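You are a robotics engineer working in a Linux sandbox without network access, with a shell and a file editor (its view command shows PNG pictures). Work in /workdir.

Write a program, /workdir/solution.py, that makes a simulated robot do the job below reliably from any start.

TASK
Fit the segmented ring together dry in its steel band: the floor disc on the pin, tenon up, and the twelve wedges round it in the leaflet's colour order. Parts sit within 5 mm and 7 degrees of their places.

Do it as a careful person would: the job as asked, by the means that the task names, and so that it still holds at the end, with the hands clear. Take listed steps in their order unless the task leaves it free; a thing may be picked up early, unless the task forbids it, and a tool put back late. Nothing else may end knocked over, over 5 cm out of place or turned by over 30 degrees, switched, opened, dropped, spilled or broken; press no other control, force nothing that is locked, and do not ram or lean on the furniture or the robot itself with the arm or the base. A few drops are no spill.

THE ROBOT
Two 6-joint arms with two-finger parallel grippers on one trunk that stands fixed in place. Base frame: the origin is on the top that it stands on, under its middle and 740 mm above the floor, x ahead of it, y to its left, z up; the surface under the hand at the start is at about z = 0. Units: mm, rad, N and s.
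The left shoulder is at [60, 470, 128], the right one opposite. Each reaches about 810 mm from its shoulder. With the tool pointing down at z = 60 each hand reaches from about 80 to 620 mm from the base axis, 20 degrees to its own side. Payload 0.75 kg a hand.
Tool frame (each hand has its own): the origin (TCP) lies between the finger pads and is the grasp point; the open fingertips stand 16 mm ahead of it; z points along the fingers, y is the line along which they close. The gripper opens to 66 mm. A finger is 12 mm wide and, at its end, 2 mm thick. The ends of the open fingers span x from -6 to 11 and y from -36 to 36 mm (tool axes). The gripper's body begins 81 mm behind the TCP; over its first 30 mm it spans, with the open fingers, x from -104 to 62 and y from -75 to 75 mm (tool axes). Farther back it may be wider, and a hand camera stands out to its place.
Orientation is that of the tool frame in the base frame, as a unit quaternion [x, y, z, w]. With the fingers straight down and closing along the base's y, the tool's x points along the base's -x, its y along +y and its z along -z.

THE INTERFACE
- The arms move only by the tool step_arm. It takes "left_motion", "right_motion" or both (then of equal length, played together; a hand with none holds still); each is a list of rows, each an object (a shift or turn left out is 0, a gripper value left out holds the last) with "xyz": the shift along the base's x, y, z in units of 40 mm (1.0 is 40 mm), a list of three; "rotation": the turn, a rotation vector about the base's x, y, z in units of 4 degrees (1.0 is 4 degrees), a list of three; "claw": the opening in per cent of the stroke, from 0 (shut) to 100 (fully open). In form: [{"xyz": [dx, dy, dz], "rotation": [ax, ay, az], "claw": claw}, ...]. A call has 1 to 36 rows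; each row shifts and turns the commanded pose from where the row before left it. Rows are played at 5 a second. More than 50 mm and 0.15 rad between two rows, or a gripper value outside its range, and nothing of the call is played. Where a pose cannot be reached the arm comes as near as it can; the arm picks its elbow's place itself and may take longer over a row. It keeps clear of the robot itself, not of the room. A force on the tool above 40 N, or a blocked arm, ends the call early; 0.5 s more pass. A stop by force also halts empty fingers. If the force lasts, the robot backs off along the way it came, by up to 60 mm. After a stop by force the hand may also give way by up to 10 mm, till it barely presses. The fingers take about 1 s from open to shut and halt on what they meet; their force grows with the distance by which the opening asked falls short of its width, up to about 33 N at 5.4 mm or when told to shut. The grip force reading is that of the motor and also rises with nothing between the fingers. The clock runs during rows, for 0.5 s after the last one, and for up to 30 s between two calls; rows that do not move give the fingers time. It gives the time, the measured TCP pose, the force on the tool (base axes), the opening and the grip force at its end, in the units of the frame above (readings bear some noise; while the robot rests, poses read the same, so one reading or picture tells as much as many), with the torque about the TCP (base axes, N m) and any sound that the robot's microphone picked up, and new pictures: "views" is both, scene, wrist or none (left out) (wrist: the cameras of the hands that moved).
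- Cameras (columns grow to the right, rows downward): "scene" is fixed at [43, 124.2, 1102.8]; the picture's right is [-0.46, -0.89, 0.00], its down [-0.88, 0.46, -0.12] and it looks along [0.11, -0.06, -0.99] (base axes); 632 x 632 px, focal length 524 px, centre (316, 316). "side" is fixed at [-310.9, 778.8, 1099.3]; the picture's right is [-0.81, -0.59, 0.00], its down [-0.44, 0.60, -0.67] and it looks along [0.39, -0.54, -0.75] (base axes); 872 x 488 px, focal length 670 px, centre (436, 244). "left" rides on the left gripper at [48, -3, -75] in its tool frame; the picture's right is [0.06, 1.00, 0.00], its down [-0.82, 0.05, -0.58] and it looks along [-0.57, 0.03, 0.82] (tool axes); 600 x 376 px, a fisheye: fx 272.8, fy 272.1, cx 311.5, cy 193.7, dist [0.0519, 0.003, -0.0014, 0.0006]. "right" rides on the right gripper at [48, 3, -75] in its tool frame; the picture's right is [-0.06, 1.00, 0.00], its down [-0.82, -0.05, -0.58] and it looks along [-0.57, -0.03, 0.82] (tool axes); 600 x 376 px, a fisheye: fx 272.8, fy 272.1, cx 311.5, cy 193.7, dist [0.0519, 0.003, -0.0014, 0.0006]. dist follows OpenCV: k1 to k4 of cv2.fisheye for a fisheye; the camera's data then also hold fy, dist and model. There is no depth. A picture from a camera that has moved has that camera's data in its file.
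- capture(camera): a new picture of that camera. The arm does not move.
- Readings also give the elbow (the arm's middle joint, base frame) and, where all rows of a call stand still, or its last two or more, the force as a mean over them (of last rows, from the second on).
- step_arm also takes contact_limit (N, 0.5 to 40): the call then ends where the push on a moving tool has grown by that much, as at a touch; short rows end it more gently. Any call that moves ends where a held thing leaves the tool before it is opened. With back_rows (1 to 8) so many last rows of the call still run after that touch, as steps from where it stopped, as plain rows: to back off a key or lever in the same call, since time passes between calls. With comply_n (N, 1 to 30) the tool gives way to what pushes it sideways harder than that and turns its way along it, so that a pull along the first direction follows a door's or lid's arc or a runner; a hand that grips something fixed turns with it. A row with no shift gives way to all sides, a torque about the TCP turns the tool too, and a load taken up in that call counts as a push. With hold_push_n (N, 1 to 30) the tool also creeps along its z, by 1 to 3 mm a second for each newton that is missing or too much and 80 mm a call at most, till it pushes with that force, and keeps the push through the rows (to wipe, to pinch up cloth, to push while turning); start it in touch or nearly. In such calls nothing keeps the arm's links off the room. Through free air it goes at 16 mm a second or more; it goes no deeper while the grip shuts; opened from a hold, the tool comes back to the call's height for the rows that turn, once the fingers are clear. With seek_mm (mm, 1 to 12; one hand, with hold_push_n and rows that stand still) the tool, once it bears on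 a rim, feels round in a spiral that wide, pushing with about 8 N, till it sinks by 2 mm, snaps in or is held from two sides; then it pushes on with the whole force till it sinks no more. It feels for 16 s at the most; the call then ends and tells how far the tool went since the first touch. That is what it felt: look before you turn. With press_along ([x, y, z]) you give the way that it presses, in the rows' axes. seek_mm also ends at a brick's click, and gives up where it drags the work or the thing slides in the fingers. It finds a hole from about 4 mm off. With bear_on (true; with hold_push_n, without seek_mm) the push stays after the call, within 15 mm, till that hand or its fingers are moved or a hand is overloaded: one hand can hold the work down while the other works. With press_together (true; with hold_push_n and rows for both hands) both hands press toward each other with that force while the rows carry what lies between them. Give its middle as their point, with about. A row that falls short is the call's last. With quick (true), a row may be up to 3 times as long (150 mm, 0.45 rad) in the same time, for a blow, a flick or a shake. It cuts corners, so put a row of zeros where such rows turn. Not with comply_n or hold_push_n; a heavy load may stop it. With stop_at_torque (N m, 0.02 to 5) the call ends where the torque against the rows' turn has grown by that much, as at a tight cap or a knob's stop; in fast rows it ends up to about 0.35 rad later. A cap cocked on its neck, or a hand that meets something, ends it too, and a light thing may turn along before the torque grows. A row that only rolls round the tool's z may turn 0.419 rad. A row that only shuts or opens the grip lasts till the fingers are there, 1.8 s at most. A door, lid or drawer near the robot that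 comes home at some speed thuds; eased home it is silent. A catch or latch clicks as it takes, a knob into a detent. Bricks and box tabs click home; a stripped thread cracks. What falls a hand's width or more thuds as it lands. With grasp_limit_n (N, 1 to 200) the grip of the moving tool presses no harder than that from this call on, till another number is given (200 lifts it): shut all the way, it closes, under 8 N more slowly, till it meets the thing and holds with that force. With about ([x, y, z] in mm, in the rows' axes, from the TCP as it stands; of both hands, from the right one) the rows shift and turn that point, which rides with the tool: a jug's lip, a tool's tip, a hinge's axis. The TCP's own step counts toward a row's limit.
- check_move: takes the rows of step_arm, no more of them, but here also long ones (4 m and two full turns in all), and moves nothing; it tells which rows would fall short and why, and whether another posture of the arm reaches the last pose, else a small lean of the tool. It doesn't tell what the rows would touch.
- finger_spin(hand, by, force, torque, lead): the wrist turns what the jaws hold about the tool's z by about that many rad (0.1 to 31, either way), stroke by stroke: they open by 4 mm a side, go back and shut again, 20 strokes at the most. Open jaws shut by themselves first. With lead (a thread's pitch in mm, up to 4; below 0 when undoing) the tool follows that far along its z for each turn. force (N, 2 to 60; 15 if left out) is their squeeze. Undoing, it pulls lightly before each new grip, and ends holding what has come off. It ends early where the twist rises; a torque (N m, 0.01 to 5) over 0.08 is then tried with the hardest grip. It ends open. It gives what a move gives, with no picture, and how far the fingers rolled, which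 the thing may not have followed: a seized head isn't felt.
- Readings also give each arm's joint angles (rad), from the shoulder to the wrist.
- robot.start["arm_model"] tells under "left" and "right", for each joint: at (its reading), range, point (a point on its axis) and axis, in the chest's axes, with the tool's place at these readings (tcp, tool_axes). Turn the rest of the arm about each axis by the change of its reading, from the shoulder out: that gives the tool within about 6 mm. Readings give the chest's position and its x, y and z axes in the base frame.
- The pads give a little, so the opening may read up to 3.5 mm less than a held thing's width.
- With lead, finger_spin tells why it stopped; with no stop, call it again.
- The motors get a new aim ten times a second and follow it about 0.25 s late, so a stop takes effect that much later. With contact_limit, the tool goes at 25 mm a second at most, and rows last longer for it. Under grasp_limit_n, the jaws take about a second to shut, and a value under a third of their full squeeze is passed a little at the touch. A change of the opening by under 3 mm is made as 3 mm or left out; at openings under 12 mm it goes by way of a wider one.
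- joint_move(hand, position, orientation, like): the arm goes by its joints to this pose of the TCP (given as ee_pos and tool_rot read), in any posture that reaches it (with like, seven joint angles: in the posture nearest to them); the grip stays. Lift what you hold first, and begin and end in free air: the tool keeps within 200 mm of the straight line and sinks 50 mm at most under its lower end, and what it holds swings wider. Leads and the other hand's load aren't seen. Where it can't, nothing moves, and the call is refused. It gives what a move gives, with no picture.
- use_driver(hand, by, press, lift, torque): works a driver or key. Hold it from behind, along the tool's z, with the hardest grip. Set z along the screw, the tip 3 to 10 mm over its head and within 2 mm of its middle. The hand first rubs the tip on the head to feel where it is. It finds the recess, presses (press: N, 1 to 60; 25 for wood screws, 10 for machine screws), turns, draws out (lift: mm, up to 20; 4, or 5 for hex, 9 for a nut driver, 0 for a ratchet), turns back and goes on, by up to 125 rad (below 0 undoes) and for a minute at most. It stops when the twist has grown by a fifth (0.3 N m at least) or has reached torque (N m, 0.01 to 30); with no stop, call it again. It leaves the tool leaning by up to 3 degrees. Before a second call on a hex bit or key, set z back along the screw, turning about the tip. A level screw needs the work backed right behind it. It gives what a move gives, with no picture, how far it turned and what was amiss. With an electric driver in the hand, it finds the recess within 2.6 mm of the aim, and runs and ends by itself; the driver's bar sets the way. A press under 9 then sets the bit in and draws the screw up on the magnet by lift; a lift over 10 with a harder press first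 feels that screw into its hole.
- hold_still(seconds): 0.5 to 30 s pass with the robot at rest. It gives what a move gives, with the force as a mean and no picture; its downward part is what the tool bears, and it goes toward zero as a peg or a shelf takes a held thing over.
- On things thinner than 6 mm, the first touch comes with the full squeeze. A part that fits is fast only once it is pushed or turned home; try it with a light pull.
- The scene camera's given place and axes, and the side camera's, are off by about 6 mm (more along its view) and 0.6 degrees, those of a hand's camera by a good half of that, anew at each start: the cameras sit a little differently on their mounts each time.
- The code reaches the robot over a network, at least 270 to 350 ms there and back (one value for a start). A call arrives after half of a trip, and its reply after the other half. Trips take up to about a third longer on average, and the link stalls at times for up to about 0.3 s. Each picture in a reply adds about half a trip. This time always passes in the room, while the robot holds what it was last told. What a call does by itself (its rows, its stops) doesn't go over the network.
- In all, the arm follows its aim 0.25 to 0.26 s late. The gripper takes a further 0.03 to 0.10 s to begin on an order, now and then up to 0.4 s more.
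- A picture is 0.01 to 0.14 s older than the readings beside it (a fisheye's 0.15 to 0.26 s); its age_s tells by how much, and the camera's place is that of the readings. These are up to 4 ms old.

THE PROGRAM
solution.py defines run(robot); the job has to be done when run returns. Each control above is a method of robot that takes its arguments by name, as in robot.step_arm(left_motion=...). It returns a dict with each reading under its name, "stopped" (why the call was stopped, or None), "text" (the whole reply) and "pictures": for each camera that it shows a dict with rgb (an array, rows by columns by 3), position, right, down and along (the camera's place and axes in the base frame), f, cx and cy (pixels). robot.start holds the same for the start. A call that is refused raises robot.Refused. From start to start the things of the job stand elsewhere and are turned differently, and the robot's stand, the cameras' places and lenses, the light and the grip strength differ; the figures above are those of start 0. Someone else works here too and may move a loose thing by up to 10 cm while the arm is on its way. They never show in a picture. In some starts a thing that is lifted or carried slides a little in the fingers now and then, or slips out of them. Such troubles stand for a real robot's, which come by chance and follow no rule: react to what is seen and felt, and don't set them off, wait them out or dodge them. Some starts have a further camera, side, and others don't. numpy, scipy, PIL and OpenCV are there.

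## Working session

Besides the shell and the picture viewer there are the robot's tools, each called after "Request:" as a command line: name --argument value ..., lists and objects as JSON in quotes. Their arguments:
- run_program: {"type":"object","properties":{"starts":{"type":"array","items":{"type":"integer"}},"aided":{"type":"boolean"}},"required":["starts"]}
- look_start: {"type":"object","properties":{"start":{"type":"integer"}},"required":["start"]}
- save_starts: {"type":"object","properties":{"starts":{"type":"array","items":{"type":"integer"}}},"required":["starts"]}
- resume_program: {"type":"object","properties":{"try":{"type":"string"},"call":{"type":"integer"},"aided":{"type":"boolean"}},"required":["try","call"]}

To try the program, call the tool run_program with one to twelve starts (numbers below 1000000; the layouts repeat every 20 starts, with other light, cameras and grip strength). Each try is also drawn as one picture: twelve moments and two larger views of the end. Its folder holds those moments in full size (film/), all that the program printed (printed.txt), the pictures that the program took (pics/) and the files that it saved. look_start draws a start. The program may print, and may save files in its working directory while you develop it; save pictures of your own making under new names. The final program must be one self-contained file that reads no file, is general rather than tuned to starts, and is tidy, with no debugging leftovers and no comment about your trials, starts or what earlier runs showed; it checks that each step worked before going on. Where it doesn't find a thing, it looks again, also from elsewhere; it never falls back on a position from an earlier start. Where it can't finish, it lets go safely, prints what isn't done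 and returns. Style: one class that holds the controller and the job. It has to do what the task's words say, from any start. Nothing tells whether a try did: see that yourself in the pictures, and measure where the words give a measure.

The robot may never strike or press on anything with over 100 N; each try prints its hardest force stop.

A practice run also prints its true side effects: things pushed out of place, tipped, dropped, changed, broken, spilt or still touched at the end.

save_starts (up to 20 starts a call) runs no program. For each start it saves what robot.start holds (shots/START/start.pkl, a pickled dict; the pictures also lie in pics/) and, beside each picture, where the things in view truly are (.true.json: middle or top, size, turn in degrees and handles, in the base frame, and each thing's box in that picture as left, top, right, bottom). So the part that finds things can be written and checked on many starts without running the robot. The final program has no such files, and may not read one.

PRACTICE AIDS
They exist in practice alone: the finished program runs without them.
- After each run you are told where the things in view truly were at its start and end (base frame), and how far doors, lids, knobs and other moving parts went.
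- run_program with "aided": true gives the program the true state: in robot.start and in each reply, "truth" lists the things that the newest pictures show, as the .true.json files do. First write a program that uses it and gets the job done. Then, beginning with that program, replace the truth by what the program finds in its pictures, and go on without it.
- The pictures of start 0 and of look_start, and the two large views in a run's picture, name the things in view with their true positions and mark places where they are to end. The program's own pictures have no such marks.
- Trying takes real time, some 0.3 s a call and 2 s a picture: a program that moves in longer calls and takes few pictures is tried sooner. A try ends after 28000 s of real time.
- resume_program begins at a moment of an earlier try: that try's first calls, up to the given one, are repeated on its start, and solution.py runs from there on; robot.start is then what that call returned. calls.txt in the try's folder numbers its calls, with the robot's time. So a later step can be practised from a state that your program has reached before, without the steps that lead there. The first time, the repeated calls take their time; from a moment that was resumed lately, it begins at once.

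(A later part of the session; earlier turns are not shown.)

Request:
run_program --starts '[0]' --aided true

```text
start 0: the program ran to its end; ended at 5 s after 4 calls; force stops 0; side effects: none; picture: runs/003_start0/film.png
truly, at the start (base frame, mm): walnut floor disc middle [416.0, 352.0, 12.0], turned -89.0 degrees; maple wedge middle [389.0, -200.0, 12.0], turned -177.0 degrees; padauk wedge middle [127.0, -208.0, 12.0], turned 32.0 degrees; walnut wedge middle [213.0, -225.0, 12.0], turned -1.0 degrees; maple wedge middle [486.0, -274.0, 12.0], turned -16.0 degrees; padauk wedge middle [314.0, -109.0, 12.0], turned -25.0 degrees; walnut wedge middle [238.0, -335.0, 12.0], turned -12.0 degrees; maple wedge middle [431.0, -54.0, 12.0], turned -178.0 degrees; maple wedge middle [298.0, -212.0, 12.0], turned -112.0 degrees; walnut wedge middle [122.0, 307.0, 12.0], turned 111.0 degrees; maple wedge middle [67.0, 109.0, 12.0], turned 141.0 degrees; maple wedge middle [135.0, -30.0, 12.0], turned -99.0 degrees; padauk wedge middle [403.0, 183.0, 12.0], turned 57.0 degrees; leaflet middle [582.0, 22.0, 133.0], turned -93.0 degrees; small plywood quarter middle [346.0, 600.0, 6.0], turned -90.0 degrees
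truly, at the end (base frame, mm): walnut floor disc middle [416.0, 352.0, 12.0], turned -89.0 degrees; maple wedge middle [389.0, -200.0, 12.0], turned -177.0 degrees; padauk wedge middle [127.0, -208.0, 12.0], turned 32.0 degrees; walnut wedge middle [213.0, -225.0, 12.0], turned -1.0 degrees; maple wedge middle [486.0, -274.0, 12.0], turned -16.0 degrees; padauk wedge middle [314.0, -109.0, 12.0], turned -25.0 degrees; walnut wedge middle [238.0, -335.0, 12.0], turned -12.0 degrees; maple wedge middle [431.0, -54.0, 12.0], turned -178.0 degrees; maple wedge middle [298.0, -212.0, 12.0], turned -112.0 degrees; walnut wedge middle [122.0, 307.0, 12.0], turned 111.0 degrees; maple wedge middle [67.0, 109.0, 12.0], turned 141.0 degrees; maple wedge middle [135.0, -30.0, 12.0], turned -99.0 degrees; padauk wedge middle [403.0, 183.0, 12.0], turned 57.0 degrees; leaflet middle [582.0, 22.0, 133.0], turned -93.0 degrees; small plywood quarter middle [346.0, 600.0, 6.0], turned -90.0 degrees; small plywood quarter middle [241.0, 600.0, 6.0], turned -90.0 degrees
 position: [-0.1, 0.1, 128.0]
chest axes: [[1.0, 0.0, 0.0], [0.0, 1.0, 0.0], [0.0, 0.0, 1.0]]
taken
dict_keys(['stopped', 'text', 'taken', 'truth', 'pictures'])
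{'stopped': None, 'text': 'every row is in reach', 'every row is in reach': '', 'truth': [{'name': 'walnut floor disc', 'centre': [416.0, 352.0, 12.0], 'size': [132.0, 132.0, 24.0], 'yaw': -89.0, 'tilt': 0, 'foot_top_z': [0.0, 24.0]}, {'name': 'maple wedge', 'centre': [389.0, -200.0, 12.0], 'size': [52.0, 30.0, 24.0], 'yaw': -177.0, 'tilt': 0, 'foot_top_z': [0.0, 24.0]}, {'name': 'padauk wedge', 'centre': [127.0, -208.0, 12.0], 'size': [52.0, 30.0, 24.0], 'yaw': 32.0, 'tilt': 0, 'foot_top_z': [0.0, 24.0]}, {'name': 'walnut wedge', 'centre': [213.0, -225.0, 12.0], 'size': [52.0, 30.0, 24.0], 'yaw': -1.0, 'tilt': 0, 'foot_top_z': [0.0, 24.0]}, {'name': 'maple wedge', 'centre': [486.0, -274.0, 12.0], 'size': [52.0, 30.0, 24.0], 'yaw': -16.0, 'tilt': 0, 'foot_top_z': [0.0, 24.0]}, {'name': 'padauk wedge', 'centre': [314.0, -109.0, 12.0], 'size': [52.0, 30.0, 24.0], 'yaw': -25.0, 'tilt': 0, 'foot_top_z': [0.0, 24.0]}, {'name': 'walnut wedge', 'centre': [238.0, -335.0, 12.0], 'size': [52.0, 30.0, 24.0], 'yaw': -12.0, 'tilt': 0, 'foot_top_z': [0.0, 24.0]}, {'name': 'maple wedge', 'centre': [431.0, -54.0, 12.0], 'size': [52.0, 30.0, 24.0], 'yaw': -178.0, 'tilt': 0, 'foot_top_z': [0.0, 24.0]}, {'name': 'maple wedge', 'centre': [298.0, -212.0, 12.0], 'size': [52.0, 30.0, 24.0], 'yaw': -112.0, 'tilt': 0, 'foot_top_z': [0.0, 24.0]}, {'name': 'walnut wedge', 'centre': [122.0, 307.0, 12.0], 'size': [52.0, 30.0, 24.0], 'yaw': 111.0, 'tilt': 0, 'foot_top_z': [0.0, 24.0]}, {'name': 'maple wedge', 'centre': [67.0, 109.0, 12.0], 'size': [52.0, 30.0, 24.0], 'yaw': 141.0, 'tilt': 0, 'foot_top_z': [0.0, 24.0]}, {'name': 'maple wedge', 'centre': [135.0, -30.0, 12.0], 'size': [52.0, 30.0, 24.0], 'yaw': -99.0, 'tilt': 0, 'foot_top_z': [0.0, 24.0]}, {'name': 'padauk wedge', 'centre': [403.0, 183.0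, 12.0], 'size': [52.0, 30.0, 24.0], 'yaw': 57.0, 'tilt': 0, 'foot_top_z': [0.0, 24.0]}, {'name': 'leaflet', 'centre': [582.0, 22.0, 133.0], 'size': [420.0, 193.0, 265.0], 'yaw': -93.0, 'tilt': 0, 'foot_top_z': [0.0, 265.0]}, {'name': 'small plywood quarter', 'centre': [346.0, 600.0, 6.0], 'size': [129.0, 68.0, 12.0], 'yaw': -90.0, 'tilt': 0, 'foot_top_z': [0.0, 12.0]}, {'name': 'small plywood quarter', 'centre': [241.0, 600.0, 6.0], 'size': [129.0, 68.0, 12.0], 'yaw': -90.0, 'tilt': 0, 'foot_top_z': [0.0, 12.0]}], 'pictures': {}}
```

```bash
cd /workdir; ls -R runs/003_start0 | head -50; cat runs/003_start0/calls.txt; cut -c1-250 runs/003_start0/printed.txt
```

```text
runs/003_start0:
calls.txt
film
film.png
pics
printed.txt
solution.py

runs/003_start0/film:
00_0s.png
01_0s.png
02_0s.png
03_1s.png
04_1s.png
05_1s.png
06_1s.png
07_1s.png
08_1s.png
09_5s.png
10_5s.png
11_5s.png

runs/003_start0/pics:
000_left.json
000_left.png
000_right.json
000_right.png
000_scene.json
000_scene.png
000_side.json
000_side.png
001_left.json
001_left.png
001_right.json
001_right.png
001_scene.json
001_scene.png
003_right.json
003_right.png
1 1.2 s step_arm
2 3.6 s hold_still
3 4.0 s capture
4 4.5 s check_move
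['stopped', 'text', 'clock', 'left_ee_pos', 'left_tool_rot', 'left_contact_force', 'left_ft_torque', 'left_opening', 'left_gripper_force', 'left_joint angles', 'left_elbow', 'right_ee_pos', 'right_tool_rot', 'right_contact_force', 'right_ft_torque', 
[{"name": "walnut floor disc", "centre": [416.0, 352.0, 12.0], "size": [132.0, 132.0, 24.0], "yaw": -89.0, "tilt": 0, "foot_top_z": [0.0, 24.0]}, {"name": "maple wedge", "centre": [389.0, -200.0, 12.0], "size": [52.0, 30.0, 24.0], "yaw": -177.0, "til
['Refused', 'start']
clock: 1.2
left_ee_pos: [321.4, 307.6, 300.7]
left_tool_rot: [0.002, 1.0, 0.006, -0.008]
left_contact_force: [4.2, -3.6, 3.5]
left_ft_torque: [0.02, 0.07, 0.02]
left_opening: 66.0
left_gripper_force: 0.0
left_joint angles: [0.557, -0.133, 0.0, 1.478, -0.002, 1.817, 0.553]
left_elbow: [75.9, 459.9, 432.9]
right_ee_pos: [347.9, -15.9, 194.5]
right_tool_rot: [-0.004, 1.0, -0.01, -0.008]
right_contact_force: [-3.1, -5.1, -1.7]
right_ft_torque: [-0.09, -0.02, -0.04]
right_opening: 66.0
right_gripper_force: 0.1
right_joint angles: [1.005, 0.857, 0.0, 0.321, 0.002, 1.99, 0.997]
right_elbow: [201.8, -246.1, 278.9]
right hand out of reach, approached as far as the arm can: row 2 (row 2: the arm is stretched; short by 11.0 mm and 0.0 rad)
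left joints allow a turn about the tool's z of: [3.491, -2.443]
right joints allow a turn about the tool's z of: [1.92, -4.014]
chest position: [-0.1, 0.1, 128.0]
chest axes: [[1.0, 0.0, 0.0], [0.0, 1.0, 0.0], [0.0, 0.0, 1.0]]
{'stopped': <class 'NoneType'>, 'text': <class 'str'>, 'clock': <class 'float'>, 'left_ee_pos': <class 'list'>, 'left_tool_rot': <class 'list'>, 'left_contact_force': <class 'list'>, 'left_ft_torque': <class 'list'>, 'left_opening': <class 'float'>, 
[{"name": "walnut floor disc", "centre": [416.0, 352.0, 12.0], "size": [132.0, 132.0, 24.0], "yaw": -89.0, "tilt": 0, "foot_top_z": [0.0, 24.0]}, {"name": "maple wedge", "centre": [389.0, -200.0, 12.0], "size": [52.0, 30.0, 24.0], "yaw": -177.0, "til
clock: 3.6
left_ee_pos: [321.0, 308.1, 300.4]
left_tool_rot: [0.002, 1.0, 0.006, -0.009]
left_contact_force: [3.7, -1.9, 2.8]
left_mean force: [3.93, -2.93, 2.93]
left_ft_torque: [0.05, 0.16, 0.01]
left_opening: 66.0
left_gripper_force: 0.1
left_joint angles: [0.557, -0.134, 0.0, 1.482, -0.002, 1.817, 0.552]
left_elbow: [75.9, 459.9, 432.9]
right_ee_pos: [348.3, -15.4, 195.4]
right_tool_rot: [-0.004, 1.0, -0.009, -0.006]
right_contact_force: [-1.1, -3.6, -0.5]
right_mean force: [-2.3, -3.28, -1.35]
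right_ft_torque: [-0.14, 0.06, -0.02]
right_opening: 66.0
right_gripper_force: 0.1
right_joint angles: [1.005, 0.859, 0.0, 0.316, 0.002, 1.99, 0.997]
right_elbow: [203.0, -244.9, 279.0]
chest position: [-0.1, 0.1, 128.0]
chest axes: [[1.0, 0.0, 0.0], [0.0, 1.0, 0.0], [0.0, 0.0, 1.0]]
taken
dict_keys(['stopped', 'text', 'taken', 'truth', 'pictures'])
{'stopped': None, 'text': 'every row is in reach', 'every row is in reach': '', 'truth': [{'name': 'walnut floor disc', 'centre': [416.0, 352.0, 12.0], 'size': [132.0, 132.0, 24.0], 'yaw': -89.0, 'tilt': 0, 'foot_top_z': [0.0, 24.0]}, {'name': 'maple
```

View /workdir/runs/003_start0/film.png

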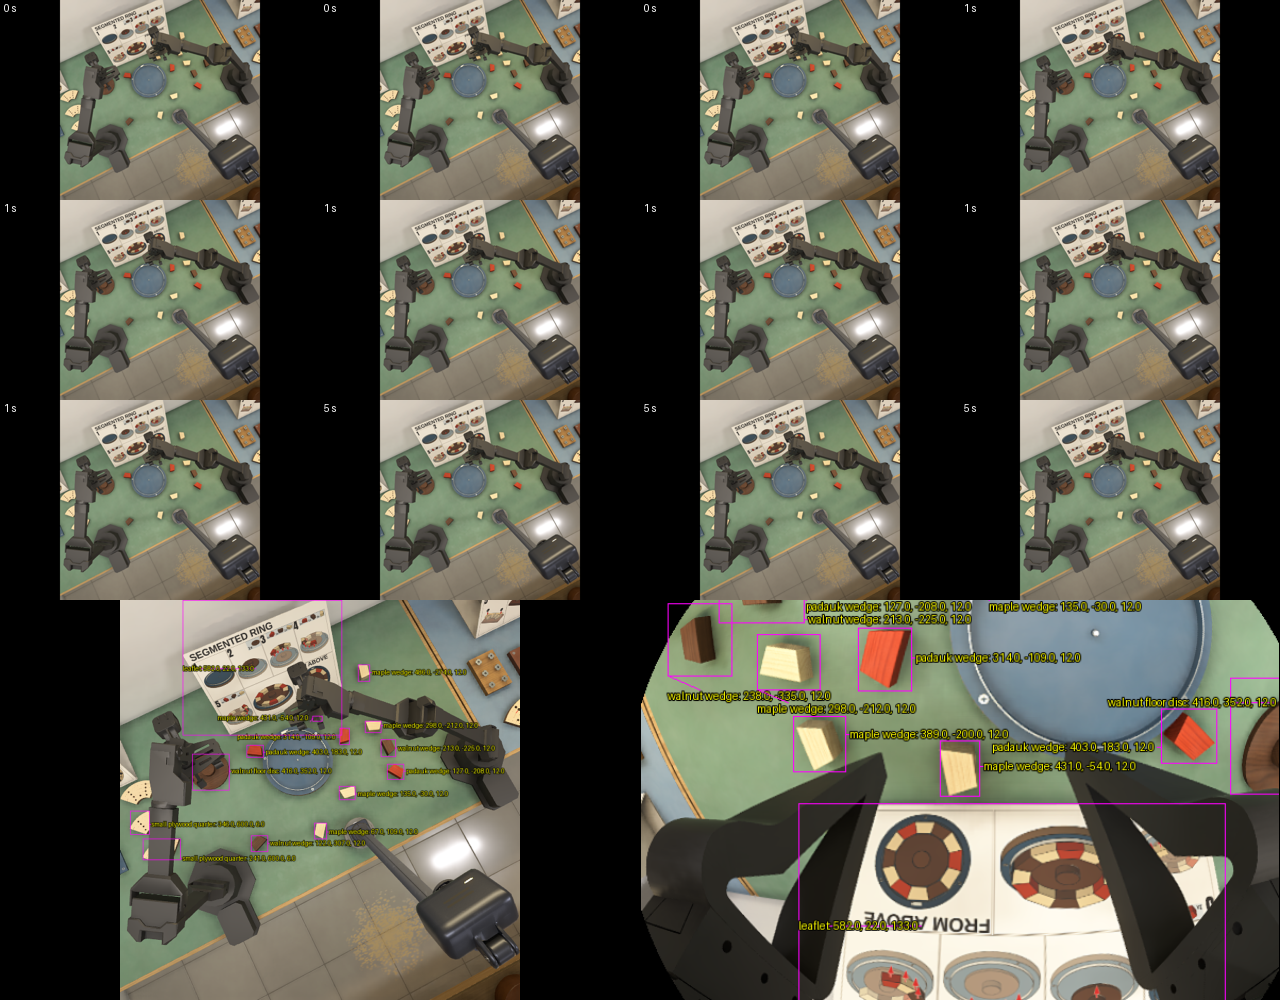

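```bash
cd /workdir; cat > solution.py <<'E'
import numpy as np, json, pickle, time
from scipy.spatial.transform import Rotation as R
np.set_printoptions(precision=2,suppress=True,linewidth=200)
DOWN=R.from_quat([0,1,0,0])
def run(robot):
    h='left'; st=robot.start
    cp=np.array(st[h+'_ee_pos']); cr=R.from_quat(st[h+'_tool_rot'])
    log=[]
    def show(tag,r):
        p=np.array(r[h+'_ee_pos']); q=R.from_quat(r[h+'_tool_rot'])
        print(tag,'t',r['clock'],'cmd',cp,'err',p-cp,(q*cr.inv()).as_rotvec(degrees=True),'F',r[h+'_contact_force'],r['stopped'] or '')
        log.append((tag,cp.copy(),cr.as_quat(),{k:v for k,v in r.items() if k!='truth'}))
    def go(p,yaw=None,tag='',step=25,still=0,**kw):
        nonlocal cp,cr
        p=np.array(p,float); q=cr if yaw is None else R.from_euler('z',yaw,degrees=True)*DOWN
        rv=(q*cr.inv()).as_rotvec()
        n=int(max(1,np.ceil(np.linalg.norm(p-cp)/step),np.ceil(np.linalg.norm(rv)/0.14)))
        rows=[{'xyz':list((p-cp)/n/40),'rotation':list(np.degrees(rv)/n/4)}]*n+[{}]*still
        r=robot.step_arm(**{h+'_motion':rows},**kw)
        cp=p; cr=q; show(tag,r); return r
    robot.step_arm(right_motion=[{'xyz':[0,-0.8,0]}]*8)
    t=time.time()
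    go([330,80,110],0,'big',views='wrist')
    for i in range(3): show('hold',robot.hold_still(seconds=0.5))
    for i in range(2): go(cp,tag='zero')
    for ax in range(3):
        for s in (1,)*5+(-1,)*6:
            d=np.zeros(3); d[ax]=s
            go(cp+d,tag='xyz'[ax]+str(s))
    for y in (1,2,3,4,3,2,1,0): go(cp,y,'yaw')
    print('real',time.time()-t)
    go([330,80,60],0,'low',still=3,views='wrist')
    go([380,60,60],0,'low',still=3,views='wrist')
    go([380,60,60],90,'low',still=3,views='wrist')
    go([300,140,60],-90,'low',still=3,views='wrist')
    go([300,140,60],-170,'low',still=3,views='wrist')
    go([300,140,150],0,'low',still=3,views='wrist')
    go([420,340,80],0,'disc',still=3,views='wrist')
    go([403,183,60],-33,'wedge',still=3,views='wrist')
    print('real',time.time()-t)
    pickle.dump(log,open('log.pkl','wb'))
    print('.'*1500)
E
```

```text
(no output)
```

Request:
run_program --starts '[0]'

```text
start 0: the program ran to its end; ended at 87 s after 56 calls; force stops 0; side effects: none; picture: runs/004_start0/film.png
truly, at the start (base frame, mm): walnut floor disc middle [416.0, 352.0, 12.0], turned -89.0 degrees; maple wedge middle [389.0, -200.0, 12.0], turned -177.0 degrees; padauk wedge middle [127.0, -208.0, 12.0], turned 32.0 degrees; walnut wedge middle [213.0, -225.0, 12.0], turned -1.0 degrees; maple wedge middle [486.0, -274.0, 12.0], turned -16.0 degrees; padauk wedge middle [314.0, -109.0, 12.0], turned -25.0 degrees; walnut wedge middle [238.0, -335.0, 12.0], turned -12.0 degrees; maple wedge middle [431.0, -54.0, 12.0], turned -178.0 degrees; maple wedge middle [298.0, -212.0, 12.0], turned -112.0 degrees; walnut wedge middle [122.0, 307.0, 12.0], turned 111.0 degrees; maple wedge middle [67.0, 109.0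, 12.0], turned 141.0 degrees; maple wedge middle [135.0, -30.0, 12.0], turned -99.0 degrees; padauk wedge middle [403.0, 183.0, 12.0], turned 57.0 degrees; leaflet middle [582.0, 22.0, 133.0], turned -93.0 degrees; small plywood quarter middle [346.0, 600.0, 6.0], turned -90.0 degrees
truly, at the end (base frame, mm): walnut floor disc middle [416.0, 352.0, 12.0], turned -89.0 degrees; maple wedge middle [389.0, -200.0, 12.0], turned -177.0 degrees; padauk wedge middle [127.0, -208.0, 12.0], turned 32.0 degrees; walnut wedge middle [213.0, -225.0, 12.0], turned -1.0 degrees; maple wedge middle [486.0, -274.0, 12.0], turned -16.0 degrees; padauk wedge middle [314.0, -109.0, 12.0], turned -25.0 degrees; walnut wedge middle [238.0, -335.0, 12.0], turned -12.0 degrees; maple wedge middle [431.0, -54.0, 12.0], turned -178.0 degrees; maple wedge middle [298.0, -212.0, 12.0], turned -112.0 degrees; walnut wedge middle [122.0, 307.0, 12.0], turned 111.0 degrees; maple wedge middle [67.0, 109.0, 12.0], turned 141.0 degrees; maple wedge middle [135.0, -30.0, 12.0], turned -99.0 degrees; padauk wedge middle [403.0, 183.0, 12.0], turned 57.0 degrees; leaflet middle [582.0, 22.0, 133.0], turned -93.0 degrees; small plywood quarter middle [451.0, 590.0, 6.0], turned -90.0 degrees; small plywood quarter middle [346.0, 600.0, 6.0], turned -90.0 degrees
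0.52] F [-0.6, 1.1, 1.0] 
yaw t 54.7 cmd [329.  79. 109.] err [-0.8  2.3 -2.2] [ 0.46 -0.11  0.15] F [-1.9, 3.3, -0.7] 
yaw t 55.8 cmd [329.  79. 109.] err [-0.7  2.2 -2.2] [ 0.34 -0.11  0.46] F [-3.2, 4.8, -1.5] 
real 50.2166051864624
low t 57.6 cmd [330.  80.  60.] err [-1.6  1.3  2.8] [ 0.   -0.34  0.23] F [0.4, -0.3, 1.6] 
low t 59.8 cmd [380.  60.  60.] err [-1.8  2.7 -1.5] [ 0.46 -0.11  0.23] F [-5.0, 6.2, 0.2] 
low t 63.8 cmd [380.  60.  60.] err [-0.9  3.2 -2.6] [1.62 0.16 0.  ] F [-4.4, 5.6, -1.1] 
low t 70.1 cmd [300. 140.  60.] err [-0.6  3.9 -7.4] [0.97 1.62 0.32] F [3.5, -5.1, -1.7] 
low t 73.7 cmd [300. 140.  60.] err [-1.6  4.6 -6. ] [1.58 1.63 0.1 ] F [-0.8, -0.1, -1.0] 
low t 79.7 cmd [300. 140. 150.] err [-0.4  3.1 -8.8] [1.03 0.46 0.34] F [3.8, -4.3, -0.5] 
disc t 83.4 cmd [420. 340.  80.] err [-2.4  2.4  2.9] [ 0.   -0.11  0.11] F [-1.8, -0.2, 1.2] 
wedge t 86.4 cmd [403. 183.  60.] err [-4.1  4.7 -1.8] [-0.23  0.43  0.26] F [-3.9, 3.3, 0.5] 
real 87.0344135761261
.........................................................................................................................................................................................................................................................................................................................................................................................................................................................................................................................................................................................................................................................................................................................................................................................................................................................................................................................................................................................................................................................................................................................................................................................................................................................................................................................................................................................................................................................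...................................................................................................
```

```bash
cd /workdir; head -48 runs/004_start0/printed.txt; ls runs/004_start0 runs/004_start0/pics | tr '\n' ' '; python3 -c "
import cv2,glob,numpy as np
fs=sorted(glob.glob('runs/004_start0/pics/*_left.png'))[1:]
ims=[cv2.imread(f) for f in fs]
cv2.imwrite('tmp/a.png',np.vstack([np.hstack(ims[i:i+3]) for i in (0,3,6)]))
"
```

```text
big t 5.5 cmd [330.  80. 110.] err [-1.9  5.  -0.3] [0.57 0.23 0.  ] F [-4.1, 4.7, -0.9] 
hold t 7.0 cmd [330.  80. 110.] err [-1.3  4.6  0.1] [0.46 0.11 0.11] F [-1.5, 3.1, -0.3] 
hold t 8.3 cmd [330.  80. 110.] err [-1.2  4.4  0.1] [0.34 0.11 0.11] F [-1.8, 3.0, 0.5] 
hold t 9.7 cmd [330.  80. 110.] err [-1.1  4.2  0.2] [0.34 0.11 0.11] F [-1.7, 3.3, 0.3] 
zero t 10.8 cmd [330.  80. 110.] err [-1.1  4.1  0.1] [0.34 0.   0.11] F [-2.0, 3.4, -0.7] 
zero t 11.8 cmd [330.  80. 110.] err [-0.9  4.   0. ] [0.34 0.   0.11] F [-1.5, 3.1, -0.3] 
x1 t 12.9 cmd [331.  80. 110.] err [-1.9  3.9 -0.1] [0.34 0.   0.11] F [-2.0, 5.6, -0.5] 
x1 t 14.0 cmd [332.  80. 110.] err [-2.3  3.3 -0.8] [0.34 0.   0.11] F [-4.7, 5.1, -0.4] 
x1 t 15.0 cmd [333.  80. 110.] err [-2.9  2.7 -0.6] [0.34 0.   0.11] F [-3.3, 5.6, -0.8] 
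x1 t 16.2 cmd [334.  80. 110.] err [-3.8  2.5 -1. ] [0.34 0.   0.  ] F [-3.7, 5.4, -0.3] 
x1 t 17.3 cmd [335.  80. 110.] err [-3.5  1.4 -0.7] [ 0.23 -0.11  0.  ] F [-3.9, 6.5, -1.2] 
x-1 t 18.3 cmd [334.  80. 110.] err [-2.4  1.4 -0.7] [ 0.23 -0.11  0.  ] F [-1.0, 1.8, 1.0] 
x-1 t 19.3 cmd [333.  80. 110.] err [-1.4  1.5 -0.8] [ 0.23 -0.11  0.  ] F [1.2, -1.0, 1.6] 
x-1 t 20.4 cmd [332.  80. 110.] err [-0.5  1.8 -1.3] [ 0.34 -0.11  0.  ] F [1.6, -2.4, 1.7] 
x-1 t 21.5 cmd [331.  80. 110.] err [ 0.4  2.  -1.6] [ 0.34 -0.11  0.  ] F [1.7, -2.7, 0.8] 
x-1 t 22.6 cmd [330.  80. 110.] err [ 0.4  2.8 -3.6] [0.46 0.11 0.11] F [1.5, -3.7, 2.5] 
x-1 t 23.6 cmd [329.  80. 110.] err [ 1.2  2.8 -3.7] [0.46 0.11 0.11] F [1.9, -1.9, 1.0] 
y1 t 24.6 cmd [329.  81. 110.] err [ 0.1  1.5 -4.2] [0.57 0.11 0.11] F [3.2, -3.8, 0.5] 
y1 t 25.7 cmd [329.  82. 110.] err [-0.3  1.  -4.9] [0.69 0.23 0.11] F [4.5, -4.2, 0.2] 
y1 t 26.7 cmd [329.  83. 110.] err [-1.2  1.3 -6.6] [0.92 0.23 0.11] F [4.2, -5.7, 0.4] 
y1 t 27.8 cmd [329.  84. 110.] err [-2.2  1.6 -9.5] [1.15 0.46 0.11] F [4.8, -7.3, 1.2] 
y1 t 28.8 cmd [329.  85. 110.] err [-2.2  0.8 -9.6] [1.15 0.46 0.11] F [2.6, -5.2, -0.9] 
y-1 t 29.9 cmd [329.  84. 110.] err [-2.2  1.9 -9.4] [1.15 0.46 0.11] F [0.8, -2.2, -1.6] 
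y-1 t 31.0 cmd [329.  83. 110.] err [-2.2  2.8 -9.2] [1.15 0.46 0.11] F [-0.4, 0.3, -1.4] 
y-1 t 32.0 cmd [329.  82. 110.] err [-1.7  3.6 -8.7] [1.03 0.34 0.11] F [-1.3, 2.5, -2.1] 
y-1 t 33.1 cmd [329.  81. 110.] err [-1.2  3.1 -7.1] [0.8  0.23 0.11] F [-1.1, 2.0, -2.0] 
y-1 t 34.1 cmd [329.  80. 110.] err [-1.2  4.  -6.9] [0.8  0.23 0.11] F [-0.3, 3.1, -2.0] 
y-1 t 35.3 cmd [329.  79. 110.] err [-0.6  3.5 -4.4] [0.46 0.   0.11] F [-3.5, 3.6, -1.3] 
z1 t 36.4 cmd [329.  79. 111.] err [-0.3  3.2 -4.4] [0.46 0.   0.11] F [-3.2, 4.9, -1.6] 
z1 t 37.4 cmd [329.  79. 112.] err [-0.3  2.9 -4.2] [0.46 0.   0.11] F [-2.9, 4.4, -1.8] 
z1 t 38.5 cmd [329.  79. 113.] err [-0.5  2.8 -5.1] [0.46 0.   0.11] F [-1.9, 3.3, -1.4] 
z1 t 39.6 cmd [329.  79. 114.] err [-0.8  2.9 -5.7] [0.57 0.11 0.11] F [-1.5, 3.3, -1.9] 
z1 t 40.6 cmd [329.  79. 115.] err [-0.8  2.9 -6.4] [0.57 0.11 0.11] F [-1.8, 3.9, -1.3] 
z-1 t 41.7 cmd [329.  79. 114.] err [-0.7  2.8 -5.2] [0.57 0.11 0.11] F [-2.7, 3.5, -1.2] 
z-1 t 42.8 cmd [329.  79. 113.] err [-0.7  2.5 -3.8] [0.57 0.11 0.11] F [-2.6, 2.5, -1.3] 
z-1 t 43.8 cmd [329.  79. 112.] err [-0.4  2.1 -2.8] [0.46 0.   0.11] F [1.3, -4.1, 2.0] 
z-1 t 44.9 cmd [329.  79. 111.] err [-0.5  2.1 -2.1] [ 0.46 -0.11  0.11] F [1.1, -3.0, 2.0] 
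z-1 t 46.0 cmd [329.  79. 110.] err [-0.4  2.3 -2.3] [ 0.46 -0.11  0.11] F [2.3, -3.2, 0.9] 
z-1 t 47.1 cmd [329.  79. 109.] err [-0.5  2.4 -1.6] [ 0.46 -0.11  0.11] F [0.1, -0.2, 0.7] 
yaw t 48.2 cmd [329.  79. 109.] err [-0.5  2.3 -1.7] [ 0.46 -0.11  0.15] F [-0.3, 0.9, 0.4] 
yaw t 49.3 cmd [329.  79. 109.] err [-0.5  2.3 -1.7] [ 0.35 -0.11 -0.05] F [0.9, -0.2, 1.2] 
yaw t 50.4 cmd [329.  79. 109.] err [-0.7  2.4 -2. ] [ 0.46 -0.1  -0.25] F [1.2, -1.1, 0.9] 
yaw t 51.5 cmd [329.  79. 109.] err [-0.7  2.4 -2.1] [ 0.46 -0.1  -0.33] F [0.4, -0.6, 0.0] 
yaw t 52.6 cmd [329.  79. 109.] err [-0.8  2.4 -2.1] [ 0.46 -0.1   0.44] F [-0.1, 1.4, -0.6] 
yaw t 53.7 cmd [329.  79. 109.] err [-0.8  2.4 -2.2] [ 0.46 -0.11  0.52] F [-0.6, 1.1, 1.0] 
yaw t 54.7 cmd [329.  79. 109.] err [-0.8  2.3 -2.2] [ 0.46 -0.11  0.15] F [-1.9, 3.3, -0.7] 
yaw t 55.8 cmd [329.  79. 109.] err [-0.7  2.2 -2.2] [ 0.34 -0.11  0.46] F [-3.2, 4.8, -1.5] 
real 50.2166051864624
runs/004_start0: calls.txt film film.png log.pkl pics printed.txt solution.py  runs/004_start0/pics: 000_left.json 000_left.png 000_right.json 000_right.png 000_scene.json 000_scene.png 000_side.json 000_side.png 002_left.json 002_left.png 059_left.json 059_left.png 060_left.json 060_left.png 062_left.json 062_left.png 063_left.json 063_left.png 065_left.json 065_left.png 066_left.json 066_left.png 068_left.json 068_left.png 069_left.json 069_left.png 
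```

View /workdir/tmp/a.png

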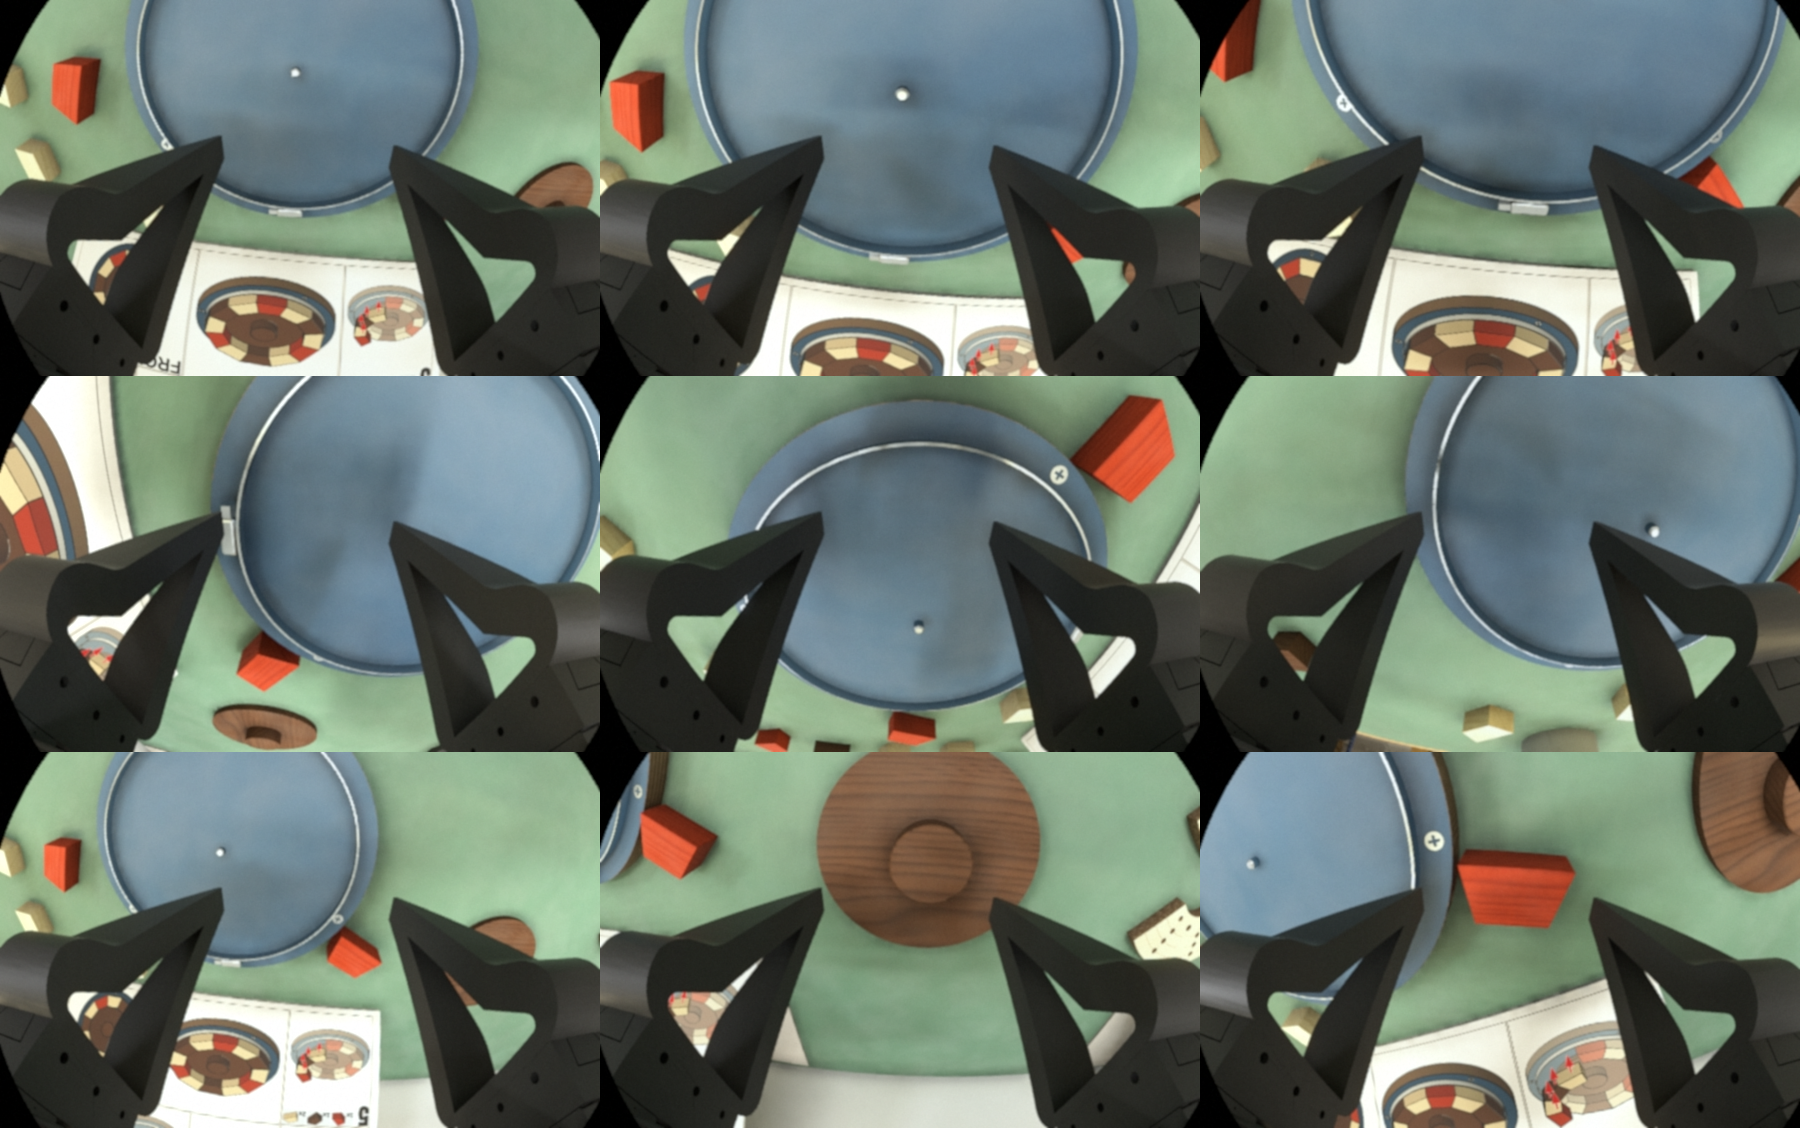

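```bash
cd /workdir; cat > kin.py <<'E'
import numpy as np
from scipy.spatial.transform import Rotation as R
J=[0,1,3,4,5,6]
def rot(v): return R.from_rotvec(v).as_matrix()
class Kin:
    def __init__(s,start,h):
        m=start['arm_model'][h]; C=np.array(start['chest axes']).T; c=np.array(start['chest position'])
        s.at=np.array(m['at'])[J]; s.rng=np.array(m['range'])[J]
        s.pt=np.array(m['point'])[J]@C.T+c; s.ax=np.array(m['axis'])[J]@C.T
        s.ax/=np.linalg.norm(s.ax,axis=1)[:,None]
        s.p0=C@m['tcp']+c; s.R0=R.from_matrix(C@np.array(m['tool_axes']).T).as_matrix()
    def fk(s,q,jac=False):
        Rm=np.eye(3); t=np.zeros(3); A=[];P=[]
        for i in range(6):
            A.append(Rm@s.ax[i]); P.append(Rm@s.pt[i]+t)
            r=rot(s.ax[i]*(q[i]-s.at[i]))
            t=Rm@(s.pt[i]-r@s.pt[i])+t; Rm=Rm@r
        p=Rm@s.p0+t; A=np.array(A)
        if jac: return p,Rm@s.R0,np.vstack([np.cross(A,p-np.array(P)).T,A.T])
        return p,Rm@s.R0
    def ik(s,p,Rt,q):
        q=np.array(q,float)
        for _ in range(40):
            a,B,Jm=s.fk(q,True)
            e=np.r_[p-a,R.from_matrix(Rt@B.T).as_rotvec()]
            if np.abs(e[:3]).max()<1e-3 and np.abs(e[3:]).max()<1e-6: break
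            d=np.linalg.solve(Jm,e); q+=d*min(1,0.3/np.abs(d).max())
        return q
E
python3 -c "
import pickle,numpy as np
from kin import *
np.set_printoptions(precision=1,suppress=True,linewidth=200)
st=pickle.load(open('shots/0/start.pkl','rb')); k=Kin(st,'left')
for tag,cp,cq,r in pickle.load(open('runs/004_start0/log.pkl','rb')):
    q=np.array(r['left_joint angles'])[J]
    qc=k.ik(cp,R.from_quat(cq).as_matrix(),q)
    qm=k.ik(np.array(r['left_ee_pos']),R.from_quat(r['left_tool_rot']).as_matrix(),q)
    print(tag.ljust(6),'qc',qc*1000,'q-qc',(q-qc)*1000,'fk',k.fk(q)[0]-r['left_ee_pos'])
"
```

```text
big    qc [ 965.1  438.9 1348.6    0.5 1354.5  964.3] q-qc [-2.1 -9.9 16.4 -0.5  3.5 -1.3] fk [ 0.  -0.4  0.2]
hold   qc [ 965.1  438.9 1348.6    0.5 1354.5  964.3] q-qc [-2.1 -9.9 16.4 -2.5  1.5  0.7] fk [-0.  -0.1 -0.2]
hold   qc [ 965.1  438.9 1348.6    0.5 1354.5  964.3] q-qc [-2.1 -9.9 16.4 -3.5  1.5  0.7] fk [ 0.   0.2 -0.2]
hold   qc [ 965.1  438.9 1348.6    0.5 1354.5  964.3] q-qc [-2.1 -9.9 14.4 -3.5  1.5  0.7] fk [ 0.2 -0.   0.3]
zero   qc [ 965.1  438.9 1348.6    0.5 1354.5  964.3] q-qc [-2.1 -9.9 14.4 -3.5 -0.5  0.7] fk [ 0.5 -0.2  0.4]
zero   qc [ 965.1  438.9 1348.6    0.5 1354.5  964.3] q-qc [-2.1 -9.9 14.4 -3.5 -0.5  0.7] fk [ 0.3 -0.1  0.5]
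x1     qc [ 963.4  440.9 1345.4    0.5 1355.7  962.6] q-qc [-0.4 -9.9 17.6 -3.5 -1.7  2.4] fk [ 0.2 -0.  -0.4]
x1     qc [ 961.6  442.9 1342.1    0.5 1357.   960.9] q-qc [ 1.4 -7.9 17.9 -3.5 -3.   4.1] fk [ 0.  -0.  -0.7]
x1     qc [ 959.9  444.9 1338.9    0.5 1358.2  959.1] q-qc [ 3.1 -9.9 17.1 -3.5 -4.2  5.9] fk [ 0.3 -0.3  0.3]
x1     qc [ 958.2  446.9 1335.6    0.5 1359.5  957.4] q-qc [  4.8 -10.9  20.4  -3.5  -5.5   5.6] fk [ 0.1 -0.1  0.2]
x1     qc [ 956.5  448.9 1332.3    0.5 1360.8  955.7] q-qc [ 5.5 -8.9 16.7 -3.5 -6.8  6.3] fk [ 0.2 -0.2  0.1]
x-1    qc [ 958.2  446.9 1335.6    0.5 1359.5  957.4] q-qc [ 3.8 -6.9 13.4 -3.5 -5.5  4.6] fk [ 0.1 -0.2  0.1]
x-1    qc [ 959.9  444.9 1338.9    0.5 1358.2  959.1] q-qc [ 2.1 -4.9 10.1 -3.5 -4.2  2.9] fk [ 0.1 -0.3  0.2]
x-1    qc [ 961.6  442.9 1342.1    0.5 1357.   960.9] q-qc [ 0.4 -2.9  8.9 -3.5 -3.   1.1] fk [-0.1 -0.1  0.1]
x-1    qc [ 963.4  440.9 1345.4    0.5 1355.7  962.6] q-qc [-1.4 -0.9  7.6 -3.5 -1.7 -0.6] fk [-0.3  0.1 -0.2]
x-1    qc [ 965.1  438.9 1348.6    0.5 1354.5  964.3] q-qc [-2.1  1.1 11.4 -3.5 -3.5  0.7] fk [-0.4  0.1 -0.3]
x-1    qc [ 966.8  436.9 1351.8    0.5 1353.3  966. ] q-qc [-3.8  3.1  8.2 -3.5 -2.3 -1. ] fk [-0.2  0.1 -0.2]
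y1     qc [ 965.6  434.  1356.5    0.5 1351.5  964.8] q-qc [-0.6  6.   4.5 -3.5 -0.5  2.2] fk [0.  0.1 0.1]
y1     qc [ 964.4  431.2 1361.1    0.5 1349.7  963.6] q-qc [ 0.6  8.8  3.9 -3.5 -0.7  3.4] fk [ 0.   0.1 -0.4]
y1     qc [ 963.2  428.3 1365.7    0.5 1348.   962.4] q-qc [ 1.8 11.7  4.3 -3.5 -1.   4.6] fk [ 0.4 -0.4 -0.2]
y1     qc [ 962.   425.5 1370.2    0.5 1346.3  961.2] q-qc [ 3.  14.5 10.8 -3.5 -4.3  5.8] fk [ 0.2 -0.1 -0.4]
y1     qc [ 960.8  422.7 1374.8    0.5 1344.5  960. ] q-qc [ 4.2 15.3  7.2 -3.5 -2.5  7. ] fk [ 0.1 -0.1  0.3]
y-1    qc [ 962.   425.5 1370.2    0.5 1346.3  961.2] q-qc [ 3.  12.5 11.8 -3.5 -4.3  5.8] fk [ 0.1 -0.2  0.1]
y-1    qc [ 963.2  428.3 1365.7    0.5 1348.   962.4] q-qc [ 1.8  9.7 16.3 -3.5 -6.   4.6] fk [ 0.1 -0.1 -0.1]
y-1    qc [ 964.4  431.2 1361.1    0.5 1349.7  963.6] q-qc [ 0.6  6.8 19.9 -3.5 -7.7  3.4] fk [-0.2 -0.1 -0.3]
y-1    qc [ 965.6  434.  1356.5    0.5 1351.5  964.8] q-qc [-0.6  4.  18.5 -3.5 -7.5  4.2] fk [-0.   0.4 -0.2]
y-1    qc [ 966.8  436.9 1351.8    0.5 1353.3  966. ] q-qc [ 0.2  1.1 23.2 -3.5 -9.3  3. ] fk [-0.8 -0.  -0.4]
y-1    qc [ 968.   439.8 1347.2    0.5 1355.   967.2] q-qc [-1.  -1.8 19.8 -3.5 -8.   1.8] fk [-0.5  0.2 -0.5]
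z1     qc [ 968.   439.  1345.     0.5 1358.   967.2] q-qc [-1.  -1.  18.  -3.5 -9.   1.8] fk [-0.4 -0.1 -0.4]
z1     qc [ 968.   438.3 1342.8    0.5 1360.9  967.2] q-qc [-1.  -0.3 15.2 -3.5 -7.9  1.8] fk [-0.1 -0.2 -0.1]
z1     qc [ 968.   437.5 1340.6    0.5 1363.9  967.2] q-qc [-1.   0.5 17.4 -3.5 -9.9  2.8] fk [-0.   0.  -0.2]
z1     qc [ 968.   436.8 1338.4    0.5 1366.8  967.2] q-qc [ 1.   1.2 17.6 -3.5 -8.8  2.8] fk [-0.7 -0.4 -0. ]
z1     qc [ 968.   436.1 1336.1    0.5 1369.8  967.2] q-qc [ 1.   1.9 17.9 -3.5 -9.8  2.8] fk [-0.6 -0.5  0.3]
z-1    qc [ 968.   436.8 1338.4    0.5 1366.8  967.2] q-qc [ 1.   1.2 15.6 -5.5 -6.8  2.8] fk [-0.4 -0.2  0.1]
z-1    qc [ 968.   437.5 1340.6    0.5 1363.9  967.2] q-qc [ 1.   0.5 13.4 -5.5 -3.9  2.8] fk [-0.4  0.1 -0.3]
z-1    qc [ 968.   438.3 1342.8    0.5 1360.9  967.2] q-qc [ 1.  -0.3 11.2 -5.5 -4.9  2.8] fk [-0.2 -0.1 -0.4]
z-1    qc [ 968.   439.  1345.     0.5 1358.   967.2] q-qc [ 1.  -1.   9.  -5.5 -4.   2.8] fk [ 0.1 -0.5 -0.1]
z-1    qc [ 968.   439.8 1347.2    0.5 1355.   967.2] q-qc [ 1.  -1.8 10.8 -5.5 -4.   2.8] fk [-0.3 -0.3 -0. ]
z-1    qc [ 968.   440.5 1349.3    0.5 1352.1  967.2] q-qc [ 1.  -2.5 10.7 -5.5 -1.1  2.8] fk [-0.5  0.1 -0.3]
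yaw    qc [ 968.   440.5 1349.3    0.5 1352.1  984.7] q-qc [ 1.  -2.5 10.7 -5.5 -1.1  3.3] fk [-0.5  0.2 -0.2]
yaw    qc [ 968.   440.5 1349.3    0.5 1352.1 1002.1] q-qc [ 1.  -2.5 10.7 -5.5 -3.1  1.9] fk [-0.2 -0.2 -0.2]
yaw    qc [ 968.   440.5 1349.3    0.5 1352.1 1019.6] q-qc [ 1.  -2.5 10.7 -5.5 -3.1 -1.6] fk [-0.  -0.3  0.1]
yaw    qc [ 968.   440.5 1349.3    0.5 1352.1 1037. ] q-qc [ 1.  -2.5 10.7 -5.5 -3.1 -4. ] fk [-0.  -0.3  0.2]
yaw    qc [ 968.   440.5 1349.3    0.5 1352.1 1019.6] q-qc [ 1.  -2.5 10.7 -5.5 -3.1  8.4] fk [ 0.1 -0.3  0.2]
yaw    qc [ 968.   440.5 1349.3    0.5 1352.1 1002.1] q-qc [ 1.  -2.5 10.7 -5.5 -3.1  9.9] fk [ 0.1 -0.3  0.3]
yaw    qc [ 968.   440.5 1349.3    0.5 1352.1  984.7] q-qc [ 1.  -2.5 10.7 -5.5 -3.1  5.3] fk [ 0.1 -0.2  0.3]
yaw    qc [ 968.   440.5 1349.3    0.5 1352.1  967.2] q-qc [ 1.  -2.5 10.7 -5.5 -3.1  8.8] fk [-0.  -0.1  0.3]
low    qc [ 965.1  488.6 1440.4    0.5 1213.   964.2] q-qc [  3.9 -10.6   8.6  -5.5  -2.    9.8] fk [ 0.1 -0.5 -0.2]
low    qc [ 907.9  648.8 1161.9    0.5 1331.3  907.1] q-qc [ 1.1 -7.8 20.1 -5.5 -8.3  7.9] fk [ 0.2  0.2 -0.3]
low    qc [ 908.   648.6 1162.3    0.4 1330.1 2478. ] q-qc [  3.    7.4  -5.3 -16.4  20.9   6. ] fk [0.2 0.4 0.4]
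low    qc [ 942.   287.8 1764.8   -0.6 1089.6 -629.2] q-qc [-10.   19.2   0.2  14.6  10.4 -11.8] fk [-0.3 -0.2 -0.4]
low    qc [  942.1   287.6  1765.     -0.8  1088.6 -2025.3] q-qc [ -7.1  17.4  -4.    9.8  26.4 -11.7] fk [-0.5  0.2  0.1]
low    qc [ 941.8  187.8 1590.7    0.5 1363.5  941.1] q-qc [-2.8  9.2 16.3 -2.5 -7.5  2.9] fk [0.2 0.  0.3]
disc   qc [ 346.5  184.2 1843.2    0.2 1114.8  345.7] q-qc [ -2.5 -13.2   8.8  -0.2   4.2  -1.7] fk [-0.2 -0.4 -0.2]
wedge  qc [ 696.7  403.8 1581.2   -0.  1157.4  120. ] q-qc [ -5.7 -14.8  29.8   7.  -12.4  -3. ] fk [0.2 0.2 0.2]
```

```bash
cd /workdir; python3 -c "
import cv2,glob,numpy as np
fs=sorted(glob.glob('runs/004_start0/pics/*_left.png'))[1:]
ims=[cv2.imread(f) for f in fs]
def z(i,x,y,w=100,h=80,k=6): return cv2.resize(ims[i][y:y+h,x:x+w],None,fx=k,fy=k,interpolation=cv2.INTER_CUBIC)
cv2.imwrite('tmp/a.png',np.vstack([np.hstack([z(2,275,160),z(2,100,60),z(5,400,115)]),np.hstack([z(8,190,50),z(4,270,210),z(3,190,110)])]))
"
```

```text
(no output)
```

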